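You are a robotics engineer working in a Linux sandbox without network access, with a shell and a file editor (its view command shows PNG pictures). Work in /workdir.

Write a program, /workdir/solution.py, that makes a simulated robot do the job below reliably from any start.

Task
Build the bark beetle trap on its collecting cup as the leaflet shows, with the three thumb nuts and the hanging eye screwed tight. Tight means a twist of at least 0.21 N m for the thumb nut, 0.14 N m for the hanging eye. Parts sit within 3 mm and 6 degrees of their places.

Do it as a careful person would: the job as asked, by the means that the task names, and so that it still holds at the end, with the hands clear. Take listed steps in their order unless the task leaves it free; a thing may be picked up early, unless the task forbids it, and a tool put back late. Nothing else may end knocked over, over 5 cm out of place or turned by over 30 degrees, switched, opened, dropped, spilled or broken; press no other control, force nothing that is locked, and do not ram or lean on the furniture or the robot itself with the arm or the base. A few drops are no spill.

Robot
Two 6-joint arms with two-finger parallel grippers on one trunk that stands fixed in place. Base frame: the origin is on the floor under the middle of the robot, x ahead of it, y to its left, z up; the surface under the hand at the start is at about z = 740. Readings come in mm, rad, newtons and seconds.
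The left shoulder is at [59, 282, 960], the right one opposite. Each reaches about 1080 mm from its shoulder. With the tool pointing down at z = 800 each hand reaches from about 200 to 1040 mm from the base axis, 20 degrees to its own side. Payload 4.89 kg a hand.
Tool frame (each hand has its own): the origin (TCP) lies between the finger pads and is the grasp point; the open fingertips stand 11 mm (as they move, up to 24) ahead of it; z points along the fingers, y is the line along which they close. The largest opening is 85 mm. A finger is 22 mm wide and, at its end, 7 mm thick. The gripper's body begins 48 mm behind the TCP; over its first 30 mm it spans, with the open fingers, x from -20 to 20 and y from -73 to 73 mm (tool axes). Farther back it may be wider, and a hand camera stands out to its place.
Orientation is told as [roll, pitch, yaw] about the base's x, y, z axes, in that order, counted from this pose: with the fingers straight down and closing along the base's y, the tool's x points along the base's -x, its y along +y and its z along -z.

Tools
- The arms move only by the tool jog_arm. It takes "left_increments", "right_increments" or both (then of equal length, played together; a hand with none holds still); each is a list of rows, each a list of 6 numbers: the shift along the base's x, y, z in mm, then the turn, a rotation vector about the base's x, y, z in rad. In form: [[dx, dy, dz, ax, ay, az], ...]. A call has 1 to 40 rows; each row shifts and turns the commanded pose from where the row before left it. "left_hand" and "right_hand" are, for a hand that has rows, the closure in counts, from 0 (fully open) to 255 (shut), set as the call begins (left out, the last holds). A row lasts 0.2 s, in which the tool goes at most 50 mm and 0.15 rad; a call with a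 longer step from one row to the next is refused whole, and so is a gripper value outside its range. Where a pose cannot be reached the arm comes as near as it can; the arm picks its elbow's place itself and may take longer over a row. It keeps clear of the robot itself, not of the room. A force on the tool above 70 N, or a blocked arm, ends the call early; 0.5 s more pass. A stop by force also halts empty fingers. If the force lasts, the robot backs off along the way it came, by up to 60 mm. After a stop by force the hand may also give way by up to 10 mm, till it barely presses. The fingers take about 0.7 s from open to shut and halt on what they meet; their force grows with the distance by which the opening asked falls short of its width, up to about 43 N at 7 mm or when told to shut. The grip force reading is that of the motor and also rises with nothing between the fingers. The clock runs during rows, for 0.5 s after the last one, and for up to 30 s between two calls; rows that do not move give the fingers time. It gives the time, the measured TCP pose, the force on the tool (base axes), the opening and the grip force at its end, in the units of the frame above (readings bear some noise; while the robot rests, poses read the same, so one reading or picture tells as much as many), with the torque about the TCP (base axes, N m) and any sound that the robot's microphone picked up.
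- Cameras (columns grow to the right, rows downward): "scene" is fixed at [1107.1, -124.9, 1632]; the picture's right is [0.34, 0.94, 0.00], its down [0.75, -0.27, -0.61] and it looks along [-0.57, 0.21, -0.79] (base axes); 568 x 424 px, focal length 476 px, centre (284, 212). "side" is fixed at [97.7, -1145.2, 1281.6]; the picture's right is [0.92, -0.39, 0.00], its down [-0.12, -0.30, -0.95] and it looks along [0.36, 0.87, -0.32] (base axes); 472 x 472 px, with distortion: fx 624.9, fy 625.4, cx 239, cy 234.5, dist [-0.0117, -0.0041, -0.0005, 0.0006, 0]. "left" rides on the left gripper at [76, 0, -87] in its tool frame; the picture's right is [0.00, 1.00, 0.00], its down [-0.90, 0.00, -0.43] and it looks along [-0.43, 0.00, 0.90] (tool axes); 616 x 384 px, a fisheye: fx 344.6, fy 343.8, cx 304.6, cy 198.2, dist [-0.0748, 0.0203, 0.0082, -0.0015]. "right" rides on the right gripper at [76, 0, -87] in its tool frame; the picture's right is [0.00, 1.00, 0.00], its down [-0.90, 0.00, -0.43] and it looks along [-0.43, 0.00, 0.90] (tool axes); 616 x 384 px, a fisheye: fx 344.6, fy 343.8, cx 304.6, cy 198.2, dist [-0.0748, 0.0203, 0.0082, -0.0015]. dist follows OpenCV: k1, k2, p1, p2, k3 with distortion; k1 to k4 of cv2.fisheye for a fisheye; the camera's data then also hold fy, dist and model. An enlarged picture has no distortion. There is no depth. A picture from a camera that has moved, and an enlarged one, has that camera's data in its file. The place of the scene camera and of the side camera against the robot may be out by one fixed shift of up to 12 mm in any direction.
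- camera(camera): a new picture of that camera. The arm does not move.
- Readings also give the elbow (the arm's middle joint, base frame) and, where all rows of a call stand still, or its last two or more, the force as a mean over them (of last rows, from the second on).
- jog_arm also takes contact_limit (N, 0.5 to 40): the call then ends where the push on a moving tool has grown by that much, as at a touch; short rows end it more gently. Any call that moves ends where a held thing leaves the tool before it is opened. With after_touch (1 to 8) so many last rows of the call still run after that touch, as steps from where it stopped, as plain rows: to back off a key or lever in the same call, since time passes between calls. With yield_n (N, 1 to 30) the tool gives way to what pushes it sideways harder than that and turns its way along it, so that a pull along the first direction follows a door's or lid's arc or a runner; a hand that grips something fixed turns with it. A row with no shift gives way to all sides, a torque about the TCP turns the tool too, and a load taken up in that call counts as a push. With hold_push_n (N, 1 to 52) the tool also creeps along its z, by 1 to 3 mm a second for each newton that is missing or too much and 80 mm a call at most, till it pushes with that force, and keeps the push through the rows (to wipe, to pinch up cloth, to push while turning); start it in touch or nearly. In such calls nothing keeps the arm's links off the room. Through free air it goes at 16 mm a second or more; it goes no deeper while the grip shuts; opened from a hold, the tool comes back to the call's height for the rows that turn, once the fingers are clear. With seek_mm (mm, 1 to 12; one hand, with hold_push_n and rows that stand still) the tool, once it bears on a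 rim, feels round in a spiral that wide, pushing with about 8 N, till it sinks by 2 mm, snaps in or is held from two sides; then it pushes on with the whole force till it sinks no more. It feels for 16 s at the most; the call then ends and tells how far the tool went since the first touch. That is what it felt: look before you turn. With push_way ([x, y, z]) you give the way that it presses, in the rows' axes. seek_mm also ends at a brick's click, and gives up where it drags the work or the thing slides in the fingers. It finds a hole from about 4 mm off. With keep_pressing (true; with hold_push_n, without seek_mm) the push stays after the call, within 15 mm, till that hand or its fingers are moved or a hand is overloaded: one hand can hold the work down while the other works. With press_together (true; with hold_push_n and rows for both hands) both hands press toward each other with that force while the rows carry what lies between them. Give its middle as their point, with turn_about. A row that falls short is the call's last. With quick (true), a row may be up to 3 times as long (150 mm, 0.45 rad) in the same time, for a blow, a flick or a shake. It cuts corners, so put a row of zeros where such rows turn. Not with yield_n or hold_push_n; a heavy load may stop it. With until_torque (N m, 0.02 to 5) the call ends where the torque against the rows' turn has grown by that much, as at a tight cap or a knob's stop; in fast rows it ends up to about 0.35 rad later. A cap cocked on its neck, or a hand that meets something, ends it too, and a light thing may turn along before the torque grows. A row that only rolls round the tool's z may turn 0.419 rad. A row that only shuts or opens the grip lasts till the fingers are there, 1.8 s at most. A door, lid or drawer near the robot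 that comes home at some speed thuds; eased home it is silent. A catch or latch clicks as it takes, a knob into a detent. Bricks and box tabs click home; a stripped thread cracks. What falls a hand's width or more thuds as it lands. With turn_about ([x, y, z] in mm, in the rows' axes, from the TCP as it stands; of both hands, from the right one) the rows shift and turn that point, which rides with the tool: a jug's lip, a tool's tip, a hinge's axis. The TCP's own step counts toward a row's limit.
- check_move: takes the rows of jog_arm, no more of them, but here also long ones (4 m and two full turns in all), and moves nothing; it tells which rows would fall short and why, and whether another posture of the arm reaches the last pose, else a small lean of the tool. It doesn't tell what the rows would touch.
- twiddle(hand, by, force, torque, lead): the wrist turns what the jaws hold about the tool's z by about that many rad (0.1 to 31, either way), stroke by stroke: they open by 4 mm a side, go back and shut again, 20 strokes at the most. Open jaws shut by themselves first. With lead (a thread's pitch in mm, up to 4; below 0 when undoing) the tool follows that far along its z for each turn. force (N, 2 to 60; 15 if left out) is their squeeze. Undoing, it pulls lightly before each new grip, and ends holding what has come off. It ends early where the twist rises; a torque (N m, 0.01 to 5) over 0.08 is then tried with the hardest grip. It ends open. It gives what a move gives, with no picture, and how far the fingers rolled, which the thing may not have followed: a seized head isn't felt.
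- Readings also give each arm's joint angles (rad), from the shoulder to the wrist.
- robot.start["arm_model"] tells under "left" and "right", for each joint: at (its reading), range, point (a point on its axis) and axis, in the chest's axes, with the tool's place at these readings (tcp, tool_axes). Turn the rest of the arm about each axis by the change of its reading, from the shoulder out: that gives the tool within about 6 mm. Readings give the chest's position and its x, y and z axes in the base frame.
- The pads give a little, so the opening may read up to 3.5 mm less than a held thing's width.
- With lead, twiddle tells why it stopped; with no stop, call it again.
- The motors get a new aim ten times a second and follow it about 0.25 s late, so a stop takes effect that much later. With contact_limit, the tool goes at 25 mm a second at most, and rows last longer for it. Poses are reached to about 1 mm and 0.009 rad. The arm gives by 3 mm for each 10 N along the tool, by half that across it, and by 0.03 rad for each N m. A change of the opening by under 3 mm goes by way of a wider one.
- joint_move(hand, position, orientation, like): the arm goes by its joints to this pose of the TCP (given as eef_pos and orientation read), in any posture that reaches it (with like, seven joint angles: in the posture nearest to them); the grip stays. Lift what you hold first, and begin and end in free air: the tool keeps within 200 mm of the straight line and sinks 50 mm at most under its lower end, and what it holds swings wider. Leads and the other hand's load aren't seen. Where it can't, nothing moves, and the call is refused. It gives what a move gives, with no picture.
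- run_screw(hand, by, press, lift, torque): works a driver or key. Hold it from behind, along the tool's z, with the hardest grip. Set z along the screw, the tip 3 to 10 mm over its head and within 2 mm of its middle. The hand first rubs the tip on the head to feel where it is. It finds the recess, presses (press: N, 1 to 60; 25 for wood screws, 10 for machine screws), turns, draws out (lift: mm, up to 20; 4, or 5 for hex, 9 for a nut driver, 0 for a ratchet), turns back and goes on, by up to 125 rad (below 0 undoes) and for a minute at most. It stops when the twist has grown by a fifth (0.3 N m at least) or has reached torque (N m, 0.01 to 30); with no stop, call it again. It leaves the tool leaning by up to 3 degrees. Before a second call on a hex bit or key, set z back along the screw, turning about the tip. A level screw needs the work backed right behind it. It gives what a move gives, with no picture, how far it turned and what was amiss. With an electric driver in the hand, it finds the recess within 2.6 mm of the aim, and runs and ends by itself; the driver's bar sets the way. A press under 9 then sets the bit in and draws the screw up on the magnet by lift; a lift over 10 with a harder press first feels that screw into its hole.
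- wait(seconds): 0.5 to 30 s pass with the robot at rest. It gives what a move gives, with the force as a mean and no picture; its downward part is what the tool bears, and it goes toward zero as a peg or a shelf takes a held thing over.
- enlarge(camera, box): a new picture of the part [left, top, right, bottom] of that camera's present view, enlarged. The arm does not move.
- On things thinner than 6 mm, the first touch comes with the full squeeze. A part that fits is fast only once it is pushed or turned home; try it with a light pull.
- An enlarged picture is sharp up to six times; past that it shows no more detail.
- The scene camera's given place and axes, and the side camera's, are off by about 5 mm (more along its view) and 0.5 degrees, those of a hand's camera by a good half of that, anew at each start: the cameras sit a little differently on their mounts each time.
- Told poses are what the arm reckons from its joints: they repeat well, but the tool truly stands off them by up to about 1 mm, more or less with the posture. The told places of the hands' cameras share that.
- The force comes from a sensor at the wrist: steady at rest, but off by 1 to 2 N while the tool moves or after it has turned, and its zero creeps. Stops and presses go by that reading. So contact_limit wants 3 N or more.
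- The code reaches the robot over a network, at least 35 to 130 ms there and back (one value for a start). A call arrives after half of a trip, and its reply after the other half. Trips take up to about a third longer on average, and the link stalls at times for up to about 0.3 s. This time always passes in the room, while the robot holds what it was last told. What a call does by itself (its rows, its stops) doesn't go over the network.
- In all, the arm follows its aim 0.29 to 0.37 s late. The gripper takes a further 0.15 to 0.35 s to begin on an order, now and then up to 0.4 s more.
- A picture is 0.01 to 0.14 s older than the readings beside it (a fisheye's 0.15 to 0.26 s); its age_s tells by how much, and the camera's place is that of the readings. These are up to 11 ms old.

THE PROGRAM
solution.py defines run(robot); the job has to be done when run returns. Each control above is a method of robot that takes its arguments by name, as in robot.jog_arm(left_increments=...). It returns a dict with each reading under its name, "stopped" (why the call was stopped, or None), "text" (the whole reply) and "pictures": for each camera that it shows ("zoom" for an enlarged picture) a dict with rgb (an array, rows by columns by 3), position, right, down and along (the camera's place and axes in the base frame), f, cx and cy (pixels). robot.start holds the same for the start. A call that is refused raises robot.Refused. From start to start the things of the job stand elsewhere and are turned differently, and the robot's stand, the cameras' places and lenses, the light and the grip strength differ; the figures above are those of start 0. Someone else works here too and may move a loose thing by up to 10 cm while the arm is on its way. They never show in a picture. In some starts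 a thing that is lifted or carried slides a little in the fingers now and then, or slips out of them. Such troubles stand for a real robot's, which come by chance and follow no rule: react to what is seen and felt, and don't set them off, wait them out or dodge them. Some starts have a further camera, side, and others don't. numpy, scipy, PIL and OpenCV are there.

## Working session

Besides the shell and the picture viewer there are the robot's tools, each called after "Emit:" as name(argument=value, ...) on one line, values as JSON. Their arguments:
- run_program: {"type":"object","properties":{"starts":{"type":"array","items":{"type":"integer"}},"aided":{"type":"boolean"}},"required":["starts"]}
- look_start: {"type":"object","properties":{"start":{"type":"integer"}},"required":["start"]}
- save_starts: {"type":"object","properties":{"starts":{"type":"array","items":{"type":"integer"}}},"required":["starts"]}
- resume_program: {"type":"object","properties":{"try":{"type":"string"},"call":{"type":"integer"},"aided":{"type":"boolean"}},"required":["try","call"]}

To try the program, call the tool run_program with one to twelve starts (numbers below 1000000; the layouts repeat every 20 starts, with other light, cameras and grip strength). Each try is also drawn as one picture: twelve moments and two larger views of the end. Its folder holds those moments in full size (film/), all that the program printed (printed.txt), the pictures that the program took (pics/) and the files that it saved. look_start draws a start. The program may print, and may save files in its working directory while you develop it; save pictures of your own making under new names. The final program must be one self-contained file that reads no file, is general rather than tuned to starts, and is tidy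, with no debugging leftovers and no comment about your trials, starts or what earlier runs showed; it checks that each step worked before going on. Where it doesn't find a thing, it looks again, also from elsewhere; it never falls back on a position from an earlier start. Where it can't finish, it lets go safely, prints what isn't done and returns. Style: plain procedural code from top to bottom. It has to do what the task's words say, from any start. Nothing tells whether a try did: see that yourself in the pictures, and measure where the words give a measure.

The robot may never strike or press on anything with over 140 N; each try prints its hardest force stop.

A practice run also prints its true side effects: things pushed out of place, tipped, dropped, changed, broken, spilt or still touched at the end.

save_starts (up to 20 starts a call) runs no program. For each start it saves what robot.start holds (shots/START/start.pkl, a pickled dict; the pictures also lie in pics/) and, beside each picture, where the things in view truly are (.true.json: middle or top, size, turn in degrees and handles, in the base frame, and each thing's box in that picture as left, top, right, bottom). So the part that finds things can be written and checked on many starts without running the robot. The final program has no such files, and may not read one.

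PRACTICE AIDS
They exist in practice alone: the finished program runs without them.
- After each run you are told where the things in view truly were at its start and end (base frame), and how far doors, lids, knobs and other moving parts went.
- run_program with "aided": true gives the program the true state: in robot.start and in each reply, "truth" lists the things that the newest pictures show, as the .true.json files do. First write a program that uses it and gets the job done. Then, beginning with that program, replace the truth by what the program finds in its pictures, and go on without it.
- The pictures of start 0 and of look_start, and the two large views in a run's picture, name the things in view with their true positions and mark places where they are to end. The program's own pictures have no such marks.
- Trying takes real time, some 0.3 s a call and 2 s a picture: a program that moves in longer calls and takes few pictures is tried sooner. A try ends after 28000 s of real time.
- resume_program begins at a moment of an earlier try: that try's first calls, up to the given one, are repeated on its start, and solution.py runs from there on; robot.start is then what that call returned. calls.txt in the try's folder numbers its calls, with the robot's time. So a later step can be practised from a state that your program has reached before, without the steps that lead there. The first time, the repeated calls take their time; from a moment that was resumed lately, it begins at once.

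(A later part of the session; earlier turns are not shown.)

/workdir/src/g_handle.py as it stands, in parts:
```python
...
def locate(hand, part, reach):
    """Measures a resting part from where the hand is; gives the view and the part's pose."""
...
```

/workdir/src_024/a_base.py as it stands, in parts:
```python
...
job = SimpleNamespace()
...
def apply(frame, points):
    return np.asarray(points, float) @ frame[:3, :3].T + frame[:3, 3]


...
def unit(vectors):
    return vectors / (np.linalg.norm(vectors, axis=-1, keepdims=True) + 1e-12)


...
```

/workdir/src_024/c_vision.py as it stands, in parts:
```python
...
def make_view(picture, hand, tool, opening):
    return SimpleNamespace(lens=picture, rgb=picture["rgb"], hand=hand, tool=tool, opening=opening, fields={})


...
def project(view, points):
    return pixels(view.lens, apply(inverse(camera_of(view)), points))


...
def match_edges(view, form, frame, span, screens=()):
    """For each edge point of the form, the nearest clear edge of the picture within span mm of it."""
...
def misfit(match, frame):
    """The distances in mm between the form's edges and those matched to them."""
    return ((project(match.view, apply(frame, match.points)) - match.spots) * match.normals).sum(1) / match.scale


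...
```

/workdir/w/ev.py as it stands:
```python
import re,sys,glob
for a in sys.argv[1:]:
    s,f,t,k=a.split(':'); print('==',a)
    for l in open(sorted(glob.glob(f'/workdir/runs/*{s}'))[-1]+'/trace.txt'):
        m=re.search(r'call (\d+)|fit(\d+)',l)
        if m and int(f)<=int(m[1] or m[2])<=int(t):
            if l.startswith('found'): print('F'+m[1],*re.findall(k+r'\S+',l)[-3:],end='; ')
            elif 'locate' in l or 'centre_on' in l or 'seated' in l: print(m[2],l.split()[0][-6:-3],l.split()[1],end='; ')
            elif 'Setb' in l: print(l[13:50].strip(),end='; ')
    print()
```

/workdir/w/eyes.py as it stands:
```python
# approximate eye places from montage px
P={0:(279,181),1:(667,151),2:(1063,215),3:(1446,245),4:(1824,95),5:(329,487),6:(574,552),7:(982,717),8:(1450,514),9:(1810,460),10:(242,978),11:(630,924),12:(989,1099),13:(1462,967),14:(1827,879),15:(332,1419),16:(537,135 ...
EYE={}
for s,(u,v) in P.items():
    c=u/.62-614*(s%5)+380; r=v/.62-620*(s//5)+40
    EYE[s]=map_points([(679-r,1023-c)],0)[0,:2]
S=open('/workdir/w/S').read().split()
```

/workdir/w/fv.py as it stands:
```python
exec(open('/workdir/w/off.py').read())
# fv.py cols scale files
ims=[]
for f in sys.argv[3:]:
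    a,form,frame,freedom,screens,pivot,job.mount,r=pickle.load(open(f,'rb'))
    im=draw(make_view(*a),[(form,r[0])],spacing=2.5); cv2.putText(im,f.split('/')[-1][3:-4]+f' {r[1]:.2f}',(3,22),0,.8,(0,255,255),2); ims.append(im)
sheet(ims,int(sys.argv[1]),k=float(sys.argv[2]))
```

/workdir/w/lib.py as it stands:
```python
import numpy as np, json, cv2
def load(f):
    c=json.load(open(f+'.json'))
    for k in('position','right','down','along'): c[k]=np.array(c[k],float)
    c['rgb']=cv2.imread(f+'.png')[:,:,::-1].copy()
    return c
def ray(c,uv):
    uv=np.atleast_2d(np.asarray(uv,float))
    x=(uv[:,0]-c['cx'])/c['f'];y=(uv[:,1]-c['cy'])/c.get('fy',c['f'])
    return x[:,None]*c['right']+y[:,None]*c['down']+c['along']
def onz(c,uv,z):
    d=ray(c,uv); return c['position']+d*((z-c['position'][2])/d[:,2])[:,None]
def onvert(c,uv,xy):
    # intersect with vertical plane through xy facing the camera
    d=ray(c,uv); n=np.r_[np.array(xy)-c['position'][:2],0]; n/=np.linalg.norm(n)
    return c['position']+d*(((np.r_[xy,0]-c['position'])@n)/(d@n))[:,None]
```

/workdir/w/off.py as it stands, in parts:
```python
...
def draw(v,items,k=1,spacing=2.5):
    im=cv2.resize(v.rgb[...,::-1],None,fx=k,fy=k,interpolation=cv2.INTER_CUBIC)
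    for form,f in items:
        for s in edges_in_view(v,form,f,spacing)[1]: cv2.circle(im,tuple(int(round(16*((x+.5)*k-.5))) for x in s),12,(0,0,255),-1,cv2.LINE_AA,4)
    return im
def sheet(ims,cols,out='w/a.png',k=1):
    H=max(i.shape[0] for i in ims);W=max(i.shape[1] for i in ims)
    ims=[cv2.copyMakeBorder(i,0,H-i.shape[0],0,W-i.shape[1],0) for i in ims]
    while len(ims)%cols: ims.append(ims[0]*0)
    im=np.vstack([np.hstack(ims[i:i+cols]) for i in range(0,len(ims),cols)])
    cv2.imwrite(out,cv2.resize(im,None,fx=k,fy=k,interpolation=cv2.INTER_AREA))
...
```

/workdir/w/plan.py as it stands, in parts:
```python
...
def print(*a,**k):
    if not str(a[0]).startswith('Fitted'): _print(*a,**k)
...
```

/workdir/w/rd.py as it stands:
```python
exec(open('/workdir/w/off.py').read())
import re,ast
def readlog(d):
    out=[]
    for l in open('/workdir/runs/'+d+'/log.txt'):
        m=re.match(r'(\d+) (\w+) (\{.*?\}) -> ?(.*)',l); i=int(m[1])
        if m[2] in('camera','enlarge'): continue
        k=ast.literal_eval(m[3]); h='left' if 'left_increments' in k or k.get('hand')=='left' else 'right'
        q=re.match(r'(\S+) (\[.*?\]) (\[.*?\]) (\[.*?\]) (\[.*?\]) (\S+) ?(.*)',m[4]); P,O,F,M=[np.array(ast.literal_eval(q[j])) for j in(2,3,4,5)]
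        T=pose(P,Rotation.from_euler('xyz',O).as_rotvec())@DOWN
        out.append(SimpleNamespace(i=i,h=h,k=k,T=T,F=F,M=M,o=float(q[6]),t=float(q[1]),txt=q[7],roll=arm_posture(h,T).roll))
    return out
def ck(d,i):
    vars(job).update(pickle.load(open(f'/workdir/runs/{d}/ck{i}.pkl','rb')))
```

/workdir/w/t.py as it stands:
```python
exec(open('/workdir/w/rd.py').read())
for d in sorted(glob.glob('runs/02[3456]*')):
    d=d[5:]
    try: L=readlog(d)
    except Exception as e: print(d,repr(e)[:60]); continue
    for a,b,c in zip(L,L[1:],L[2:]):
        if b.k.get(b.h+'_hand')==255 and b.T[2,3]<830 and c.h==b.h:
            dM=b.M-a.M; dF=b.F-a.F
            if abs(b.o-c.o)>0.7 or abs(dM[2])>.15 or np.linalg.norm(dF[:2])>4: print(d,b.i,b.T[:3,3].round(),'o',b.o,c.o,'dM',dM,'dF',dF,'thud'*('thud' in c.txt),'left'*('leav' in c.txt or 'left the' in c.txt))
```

```bash
cd /workdir && sed -i "s/k=ast.literal_eval(m\[3\])/k=eval(m[3])/" w/rd.py && python3 w/t.py
```

```text
023_start72 72 [745. 124. 808.] o 5.2 0.0 dM [0.   0.03 0.  ] dF [ 0.1  0.1 -0.1]  left
023_start75 403 [ 637. -159.  776.] o 27.6 0.0 dM [ 0.05  0.01 -0.03] dF [1.7 1.3 2.2]  left
023_start78 405 [ 465. -119.  781.] o 28.4 27.6 dM [ 0.    0.05 -0.12] dF [ 0.2 -0.3  0.4]  
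024_start81 257 [510. 351. 811.] o 3.6 2.4 dM [0.15 0.18 0.04] dF [-0.4  0.1  2.9]  
024_start81 558 [ 531. -230.  775.] o 28.1 0.0 dM [-0.02 -0.05 -0.01] dF [-0.5  0.4  0.3] thud left
024_start81 581 [ 526. -240.  776.] o 27.6 26.0 dM [ 0.   -0.04 -0.01] dF [-0.3  0.   0.5]  
024_start82 598 [ 629. -181.  775.] o 0.0 40.0 dM [-0.05  0.03  0.  ] dF [ 0.3  0.5 -0.3]  
024_start84 531 [ 790. -333.  775.] o 28.1 25.9 dM [0.02 0.02 0.  ] dF [ 0.3 -0.1  0. ]  
024_start84 624 [ 692. -395.  771.] o 25.9 0.0 dM [ 0.04 -0.01  0.01] dF [-0.4 -0.5 -0.1] thud left
024_start98 476 [ 361. -292.  770.] o 26.1 26.1 dM [ 0.11  0.05 -0.05] dF [-4.6 -1.   9.6]  
025_start103 496 [431. -30. 770.] o 26.9 25.9 dM [ 0.03 -0.01  0.01] dF [-0.1 -0.1  0.4]  
025_start106 470 [ 644. -207.  777.] o 25.9 0.0 dM [-0.06 -0.02 -0.01] dF [-3.   1.6  4.9]  left
025_start107 543 [586. 108. 769.] o 30.0 0.0 dM [-0.06 -0.14 -0.54] dF [0.6 0.6 1.3]  
025_start107 612 [604. 386. 785.] o 25.2 0.0 dM [ 0.01 -0.09 -0.03] dF [ 0.  -0.4  0.4]  left
025_start119 656 [ 512. -191.  775.] o 0.0 41.5 dM [ 0.02 -0.01 -0.01] dF [ 0.  -0.1  0.1]  
026_start123 546 [ 670. -443.  771.] o 28.1 0.0 dM [-0.02 -0.02  0.  ] dF [-0.3  0.1 -0.1]  left
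026_start126 476 [ 556. -369.  772.] o 28.8 26.0 dM [-0.06  0.03 -0.33] dF [0.9 0.  1.1]  
026_start127 649 [ 380. -215.  783.] o 8.0 0.0 dM [0.01 0.   0.  ] dF [-0.1 -0.2 -0.2] thud left
026_start130 700 [ 630. -272.  787.] o 8.0 0.0 dM [ 0.03 -0.03 -0.01] dF [-0.1 -0.5 -0.1]  left
026_start131 535 [ 758. -398.  771.] o 28.1 27.1 dM [-0.03 -0.01  0.01] dF [0.2 0.  0. ]  
026_start132 386 [632. 381. 785.] o 0.0 38.1 dM [-0.02  0.02  0.  ] dF [0.1 0.2 0.1]  
026_start132 764 [ 381. -233.  782.] o 8.0 0.0 dM [0.02 0.03 0.  ] dF [ 0.4 -0.1  0.2]  left
```

```bash
cd /workdir && cat > w/t.py <<'E'
exec(open('/workdir/w/rd.py').read())
for d in sorted(glob.glob('runs/02[0-46]*')):
    d=d[5:]
    try: L=readlog(d)
    except Exception as e: continue
    for b,c in zip(L,L[1:]):
        if 'leav' in c.txt or 'left the' in c.txt: print(d,b.i,b.T[:3,3].round(),c.T[:3,3].round(),'o',b.o,c.o, c.k.get(c.h+'_increments'))
E
python3 w/t.py; python3 w/ev.py 132:755:1100:eye 130:690:800:eye 127:640:760:eye; cat w/plan.py w/ed.py
```

```text
020_start0 397 [ 646.  107. 1014.] [ 648.  106. 1015.] o 40.0 26.0 (24, [0.0, 0.0, 0.0, 0.01, 0.03, -5.5])
022_start42 444 [645.  52. 840.] [645.  50. 946.] o 13.7 0.0 (18, [0.54, -1.17, 210.7, -0.0, -0.0, -0.0])
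022_start44 60 [677.  74. 789.] [ 677.   73. 1084.] o 14.8 0.0 (12, [0.0, 0.0, 296.43, 0.0, 0.0, 0.0])
022_start44 320 [ 469. -498. 1101.] [660. 515. 980.] o 28.4 0.0 (11, [0.0, 0.0, 271.06, 0.0, 0.0, 0.0])
022_start45 485 [ 679.   36. 1012.] [ 680.   36. 1058.] o 27.6 0.0 (6, [0.0, 0.0, 73.35, 0.0, 0.0, 0.0])
023_start72 72 [745. 124. 808.] [ 746.  124. 1004.] o 5.2 0.0 (11, [0.0, 0.0, 277.22, 0.0, 0.0, 0.0])
023_start75 403 [ 637. -159.  776.] [ 637. -160.  952.] o 27.6 0.0 (12, [0.0, 0.0, 309.7, 0.0, 0.0, 0.0])
024_start81 558 [ 531. -230.  775.] [ 532. -230. 1020.] o 28.1 0.0 (12, [0.0, 0.0, 310.14, 0.0, 0.0, 0.0])
024_start84 624 [ 692. -395.  771.] [ 692. -396.  982.] o 25.9 0.0 (12, [0.0, 0.0, 314.6, 0.0, 0.0, 0.0])
026_start123 546 [ 670. -443.  771.] [ 670. -444.  922.] o 28.1 0.0 (12, [0.0, 0.0, 314.37, 0.0, 0.0, 0.0])
026_start127 649 [ 380. -215.  783.] [ 380. -216. 1007.] o 8.0 0.0 (12, [0.0, 0.0, 302.07, 0.0, 0.0, 0.0])
026_start130 439 [ 696.   11. 1013.] [ 696.   11. 1012.] o 27.5 26.5 (6, [0.0, 0.0, 0.0, -0.0, -0.0, -1.15])
026_start130 700 [ 630. -272.  787.] [ 630. -272. 1010.] o 8.0 0.0 (12, [0.0, 0.0, 298.89, 0.0, 0.0, 0.0])
026_start132 764 [ 381. -233.  782.] [ 381. -233.  999.] o 8.0 0.0 (12, [0.0, 0.0, 302.51, 0.0, 0.0, 0.0])
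== 132:755:1100:eye
760 loc 0.92; right arm did not get where it was se; 773 d_p 0.31; F780 eye~1.57(383,-192)0.43; 783 loc 0.40; 783 loc 0.37; hanging eye is not where it was. call; 790 d_p 0.27; F797; F833; F833 eye(622,614)0.40; 836 loc 0.37; 836 loc 0.17; hanging eye is not where it was. call; 843 d_p 0.31; F849; F885; F885 eye~1.57(382,-192)0.32; 888 loc 0.48; 888 loc 0.31; hanging eye is not where it was. call; 895 d_p 0.31; F902; F938 eye(630,595)0.42; F938; 941 loc 0.44; 941 loc 0.29; hanging eye is not where it was. call; 948 d_p 0.30; F954; F990; F990 eye(626,627)0.34; 993 loc 0.49; 993 loc 0.27; hanging eye is not where it was. call; 1000 d_p 0.31; F1006; F1042; F1042; anging eye is to be seen. call 1042; 1048 d_p 0.28; F1054; F1090; F1090 eye(388,-210)0.31; 1093 loc 0.31; 1093 loc 0.66; hanging eye needs another grip. call; 
== 130:690:800:eye
696 loc 0.93; right arm did not get where it was se; 709 d_p 0.43; F716 eye~1.78(655,-297)0.48; 719 loc 0.77; 735 loc 0.70; hanging eye needs another grip. call; 742 loc 0.58; 742 loc 0.42; hanging eye is not where it was. call; 749 d_p 0.50; 752 tre 0.33; 752 tre 0.34; hanging eye is not seen on its thread; 757 d_p 0.46; F763; F799; F799 eye~1.78(430,14)0.38; 
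== 127:640:760:eye
645 loc 0.94; right arm did not get where it was se; 658 d_p 0.22; F665; F701; F701 eye(618,705)0.40; 704 loc 0.28; 704 loc 0.14; hanging eye is not where it was. call; 711 d_p 0.22; F717 eye(630,591)0.42; 720 loc 0.57; 720 loc 0.25; hanging eye is not where it was. call; 726 d_p 0.28; F732 eye(624,634)0.46; 735 loc 0.36; 735 loc 0.29; hanging eye is not where it was. call; 741 d_p 0.33; F747; 
exec(open('/workdir/w/off.py').read()); exec(open('/workdir/w/eyes.py').read())
O=[]
def grasp(plan):
    p=plan.part; c,tool,_=best_pickup(plan.hand,p,plan.grip,near_obstacles(p.frame,p)); p.hand=plan.hand; p.hold=inverse(plan.grip); forget(p); job.held=p
    t=lean_of(plan.grip@DOWN)
    O.append(p.kind[:2]+('L' if plan.hand=='left' else '')+(f'~{t:.2f}' if t>.01 else '')+(f'[{c:.1f}]' if c>1.2 else ''))
def set_down(place):
    p=job.held; p.frame=place; job.parts.append(p); job.held=None; O[-1]+='>(%.0f,%.0f)'%tuple(place[:2,3])
def put(seat):
    p=job.held; c,f,h=delivery_of_held(job.cup.frame@seat); p.seat=inverse(job.cup.frame)@f; p.frame=f; job.held=None
    O[-1]+=(f'^{h}' if h else '')+(f'({c-.02*h:.1f})' if c-.02*h>1.2 else ''); return p
def find_trap(h): pass
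def look_for(k): pass
def screw_down(p,s): pass
def bring_cup_near():
    place,way=handy_cup_place()
    if apart(place,job.cup.frame)>5:
        for p in way: shift_aside(p,place@up(ROD_TOP+20))
        pl=plan_transfer(job.cup,place,[0.0])
        if pl.cost==np.inf: O.append('NOCUP'); return
        grasp(pl); O[-1]+='(%.0f,%.0f)'%tuple(job.cup.frame[:2,3]); set_down(place)
_print=print
def print(*a,**k):
    if not str(a[0]).startswith('Fitted'): _print(*a,**k)
def loadj(s):
    J,C,im,dt=pickle.load(open(S[s]+'/found.pkl','rb')); vars(job).update(J); O.clear(); job.last_seen={}
    job.aim={h:tool_pose((470,SIDE[h]*500,1100)) for h in HANDS}
for s in map(int,sys.argv[1:]):
    loadj(s); t0=time.time()
    try:
        for kind,seat in leaflet_steps(): install(kind,seat)
    except Setback as e: O.append('FAIL '+str(e))
    print(s,f'{time.time()-t0:.0f}s',' '.join(O).replace('0.','.'),flush=True)
def sub(f,*pairs):
    s=open('/workdir/'+f).read()
    for a,b in pairs:
        assert a in s,(f,a); s=s.replace(a,b)
    open('/workdir/'+f,'w').write(s)
def redef(f,name,text):
    import re
    s=open('/workdir/'+f).read(); a=s.index('def '+name+'('); m=re.search(r'\n\n\n(?=\S|$)',s[a:]); b=a+m.end()
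    open('/workdir/'+f,'w').write(s[:a]+(text.strip('\n')+'\n\n\n' if text.strip() else '')+s[b:])
```

```bash
cd /workdir && F=""; for a in 026_start132/fit783 026_start132/fit888 026_start130/fit719 026_start130/fit735 026_start130/fit742 025_start106/fit368 025_start103/fit423 025_start103/fit451; do F="$F $(ls runs/$a*locate.pkl | head -1)"; done; F="$F $(ls runs/026_start132/fit1093*locate.pkl | tail -1)"; python3 w/fv.py 5 0.45 $F
```

```text
(no output)
```

View /workdir/w/a.png

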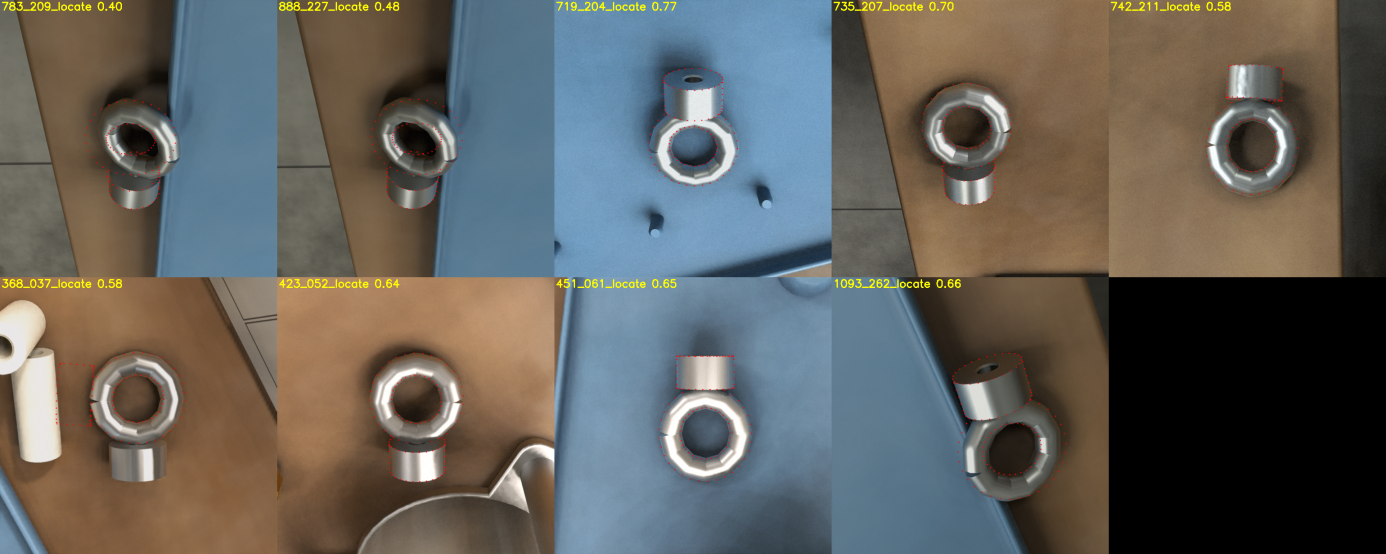

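```bash
cd /workdir && cat > w/t1.py <<'E'
exec(open('/workdir/w/off.py').read())
F=[sorted(glob.glob(f'runs/{a}*locate.pkl'))[0] for a in '026_start130/fit719 026_start130/fit735 026_start130/fit742 025_start103/fit423 025_start103/fit451 026_start130/fit696 026_start132/fit760 026_start127/fit645'.split()]
D=[pickle.load(open(f,'rb')) for f in F]
# residual of matched edges against the hoop angle
for d in D[:5]:
    a,form,frame,freedom,screens,pivot,job.mount,r=d; v=make_view(*a)
    m=match_edges(v,form,r[0],.8); e=misfit(m,r[0]); P=m.points
    out=np.sign(((project(v,apply(r[0],P+unit((P-(0,0,29))*(1,0,1))*.1))-project(v,apply(r[0],P)))*m.normals).sum(1))
    rad=np.hypot(P[:,0],P[:,2]-29); ring=P[:,2]>12.01
    for sel in (ring&(rad>13.5),ring&(rad<13.5)):
        ang=np.arctan2(P[sel,2]-29,P[sel,0]); y=-(e*out)[sel]
        A=np.c_[1+0*ang,np.cos(12*ang),np.sin(12*ang),np.cos(ang),np.sin(ang)]
        c=least_squares(lambda c:A@c-y,np.zeros(5),loss='cauchy',f_scale=.1).x
        print(c,sel.sum(),(np.abs(y)<.3).mean().round(2),end=' | ')
    print(m.expected,len(P),(np.abs(e[~ring])<.3).mean().round(2))
ims=[]
for d in D[1:4]:
    a,form,frame,freedom,screens,pivot,job.mount,r=d; v=make_view(*a); im=draw(v,[(form,r[0])],1.5); c=(project(v,apply(r[0],(0,0,23)))[0]*1.5).astype(int); ims.append(im[max(0,c[1]-240):c[1]+240,c[0]-180:c[0]+180])
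sheet(ims,3)
E
python3 w/t1.py
```

```text
[-0.09  0.1  -0.05  0.23  0.3 ] 96 0.6 | [-0.01  0.12 -0.07 -0.09 -0.18] 115 0.71 | 392 374 0.88
[-0.06  0.18  0.   -0.1   0.08] 119 0.79 | [-0.45  0.11  0.01 -0.21  0.1 ] 121 0.34 | 379 371 0.98
[-0.22  0.12 -0.02 -0.18  0.3 ] 108 0.49 | [ 0.03  0.09 -0.04 -0.   -0.01] 119 0.75 | 397 385 0.57
[-0.09  0.19  0.01  0.1   0.01] 102 0.78 | [-0.15  0.08  0.01 -0.24  0.11] 120 0.34 | 379 350 0.95
[-0.05  0.18  0.    0.09 -0.11] 103 0.78 | [-0.27  0.07  0.01 -0.3   0.2 ] 121 0.22 | 408 389 0.95
```

View /workdir/w/a.png

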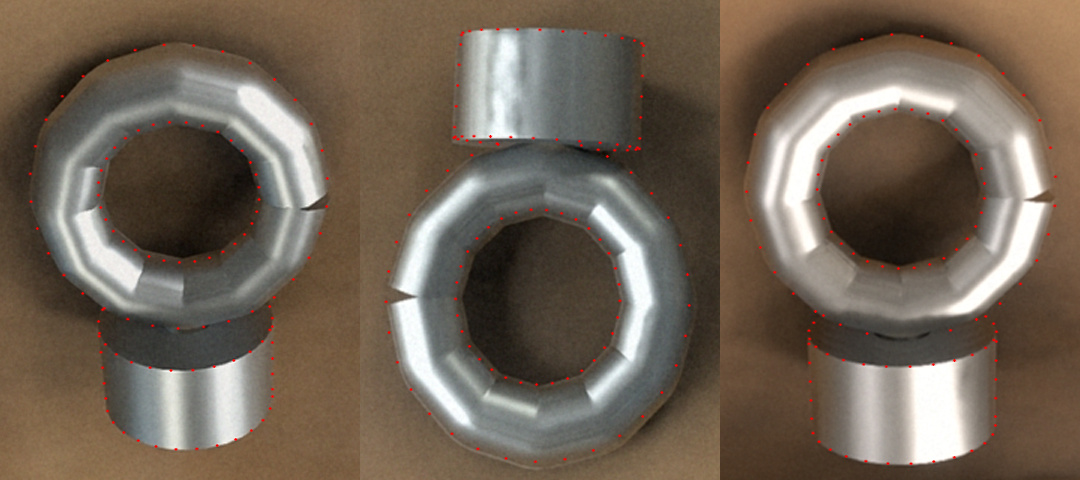

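```bash
cd /workdir && python3 w/l.py 026_start130 719 735 | cut -c1-200; python3 w/l.py 026_start130 802 820 | cut -c1-200;  python3 w/fv.py 4 0.6 $(ls runs/026_start130/fit72*hold.pkl runs/026_start130/fit81[0-4]*hold.pkl)
```

```text
719 pic locate .77 [ .68 -.55 -2.26 47.49 -15.43 -13.64]
720 R 2x[-1 -3 0|-0.01] o47 > 657.7 -300.8 847.8 | .05 .20 -.27 F 1 -1 -1 M .24 .24 -.07 o 46.8  
721 R 2x[-0 -1 -44|-0.00]  > 657.4 -301.8 803.3 | .05 .20 -.27 F 1 -0 -1 M .20 .21 -.05 o 46.8  
722 R 12x[1 2 -32|-0.00]  co5.0 > 658.6 -299.5 771.4 | .05 .20 -.27 F 0 0 0 M -.01 .04 .02 o 46.8  
723 R 1x[0 0 0|0.00] o0 > 658.6 -299.5 771.5 | .05 .20 -.27 F -0 -0 -0 M .00 -.02 .00 o 32.8  
724 R 12x[0 0 311|0.00]  > 657.7 -300.0 1082.5 | .05 .20 -.27 F -0 -0 -1 M .02 .00 -.03 o 32.8  
725 R 17x[-229 310 0|1.86]  > 430.2 10.0 1082.4 | -.01 -.02 1.60 F -2 -1 0 M -.17 -.45 .05 o 32.8  
726 R 11x[0 -0 -253|0.00]  > 430.2 9.1 829.8 | -.01 -.02 1.60 F -2 -1 1 M -.14 -.45 .08 o 32.8  
727 pic g .80 [ .26 . -1.1 .47 -3.67 -2.69] | g .79 [ .3 .01 -1.18 .29 -4.38 -3.3 ]
728 R 15x[0 0 -55|-0.00]  co4.0 > 430.7 9.2 774.7 | .00 -.01 1.60 F -0 0 -1 M .00 -.02 -.01 o 32.8  
729 R 10x[0 0 -10|0.00]  co3.0 > 430.3 9.2 770.3 | .00 -.01 1.60 F 0 0 0 M -.05 .07 .00 o 32.8 row 6 : the force on the tool changed by as much as was asked; the commanded pose now lies on the row's l
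730 R 1x[0 0 0|0.00] o47 > 430.3 9.2 770.3 | .00 -.01 1.60 F -0 0 0 M -.02 .02 -.01 o 46.8  
731 R 12x[0 0 315|0.00]  > 429.8 9.0 1085.6 | .00 -.01 1.60 F -0 0 -0 M -.03 -.01 -.04 o 46.8  
732 R 15x[40 -509 15|-1.58]  > 471.3 -500.2 1100.0 | .00 -.00 .01 F 2 2 -1 M -.06 .41 -.09 o 46.8  
733 L 15x[-40 -480 -15|-1.51] o85 > 431.2 20.2 1083.5 | -.00 -.57 -1.57 F 0 -1 -1 M .06 .12 .07 o 85.2  
734 L 10x[0 0 -235|0.00]  > 431.6 20.3 848.3 | -.00 -.57 -1.57 F 0 -1 -2 M -.02 .11 .09 o 85.2  
735 pic locate .70 [ -.15 -1.26 -1.46 -6.72 -19.73 63.54] | ## Setback: the hanging eye needs another grip. call 735
802 R 10x[0 -0 -235|0.00]  > 430.9 29.8 849.6 | .01 .98 1.58 F -1 0 2 M .27 -.01 .11 o 84.8  
803 pic locate .65 [ 1.1 -.92 -2.43 -11.84 -17.06 17.47]
804 R 2x[-1 -3 0|0.02] o47 > 430.4 27.6 849.3 | -.01 .99 1.58 F -1 1 1 M .17 .01 .10 o 46.8  
805 R 3x[-1 0 -53|0.00]  > 429.8 26.9 796.3 | -.02 .99 1.57 F -1 0 2 M .28 -.01 .07 o 46.8  
806 R 12x[1 1 -32|-0.00]  co5.0 > 430.6 28.2 764.0 | -.02 .99 1.57 F -0 0 -0 M -.09 .01 .03 o 46.8  
807 R 1x[0 0 0|0.00] o0 > 430.6 28.2 764.2 | -.02 .99 1.57 F 0 -0 0 M -.02 .02 .02 o 32.8  
808 R 13x[0 0 320|0.00]  > 430.2 28.3 1083.7 | -.02 .99 1.57 F 0 -0 -1 M -.07 .03 -.02 o 32.8  
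809 R 19x[69 -174 0|-0.79]  > 499.0 -146.4 1084.2 | -.03 -.81 .29 F 3 3 -4 M -.18 .11 -.25 o 32.8  
810 R 10x[0 0 -245|-0.00]  > 499.2 -146.2 839.1 | -.03 -.81 .30 F 4 2 -4 M -.14 .19 -.13 o 32.8  
811 pic g .77 [ .2 .08 .49 1.47 6.84 -1.22] | g .76 [ .18 .08 .43 1.73 15.85 -11.27]
812 R 14x[-0 -0 -54|-0.01]  co4.0 > 499.3 -146.2 785.1 | -.01 -.81 .27 F 0 0 0 M -.06 .08 -.05 o 32.8  
813 R 10x[0 0 -10|-0.00]  co3.0 > 499.5 -146.3 779.3 | -.01 -.81 .27 F 0 -0 -0 M .06 -.09 .02 o 32.8 row 8 : the force on the tool changed by as much as was asked; the commanded pose now lies on the r
814 R 1x[0 0 0|0.00] o47 > 499.5 -146.3 779.3 | -.01 -.81 .27 F -0 -0 -0 M .04 -.07 .01 o 46.8  
815 R 12x[0 0 306|0.00]  > 499.1 -146.5 1085.0 | -.01 -.81 .27 F 0 0 -1 M .01 -.07 -.05 o 46.8  
816 R 20x[21 6 0|1.40] o85 > 519.7 -141.2 1085.5 | -.01 -.01 1.84 F -3 -2 1 M .22 -.52 .07 o 84.8  
817 R 10x[0 0 -235|0.00]  > 519.8 -141.7 850.0 | -.01 -.01 1.84 F -2 -2 2 M .15 -.48 .08 o 84.8  
818 pic locate .92 [-.3 .71 -.76 3.67 1.55 24.25]
819 R 2x[-2 -2 0|-0.01] o21 > 518.5 -143.1 850.4 | -.00 -.01 1.84 F -3 -2 1 M .14 -.54 .07 o 20.8  
820 R 2x[-0 1 -28|-0.00]  > 518.1 -142.7 822.0 | -.00 -.01 1.84 F -3 -2 1 M .22 -.55 .07 o 20.8  ls: cannot access 'runs/026_start130/fit72*hold.pkl': No such file or directory
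ls: cannot access 'runs/026_start130/fit81[0-4]*hold.pkl': No such file or directory
Traceback (most recent call last):
  File "/workdir/w/fv.py", line 7, in <module>
    sheet(ims,int(sys.argv[1]),k=float(sys.argv[2]))
    ~~~~~^^^^^^^^^^^^^^^^^^^^^^^^^^^^^^^^^^^^^^^^^^^
  File "<string>", line 20, in sheet
ValueError: max() iterable argument is empty
```

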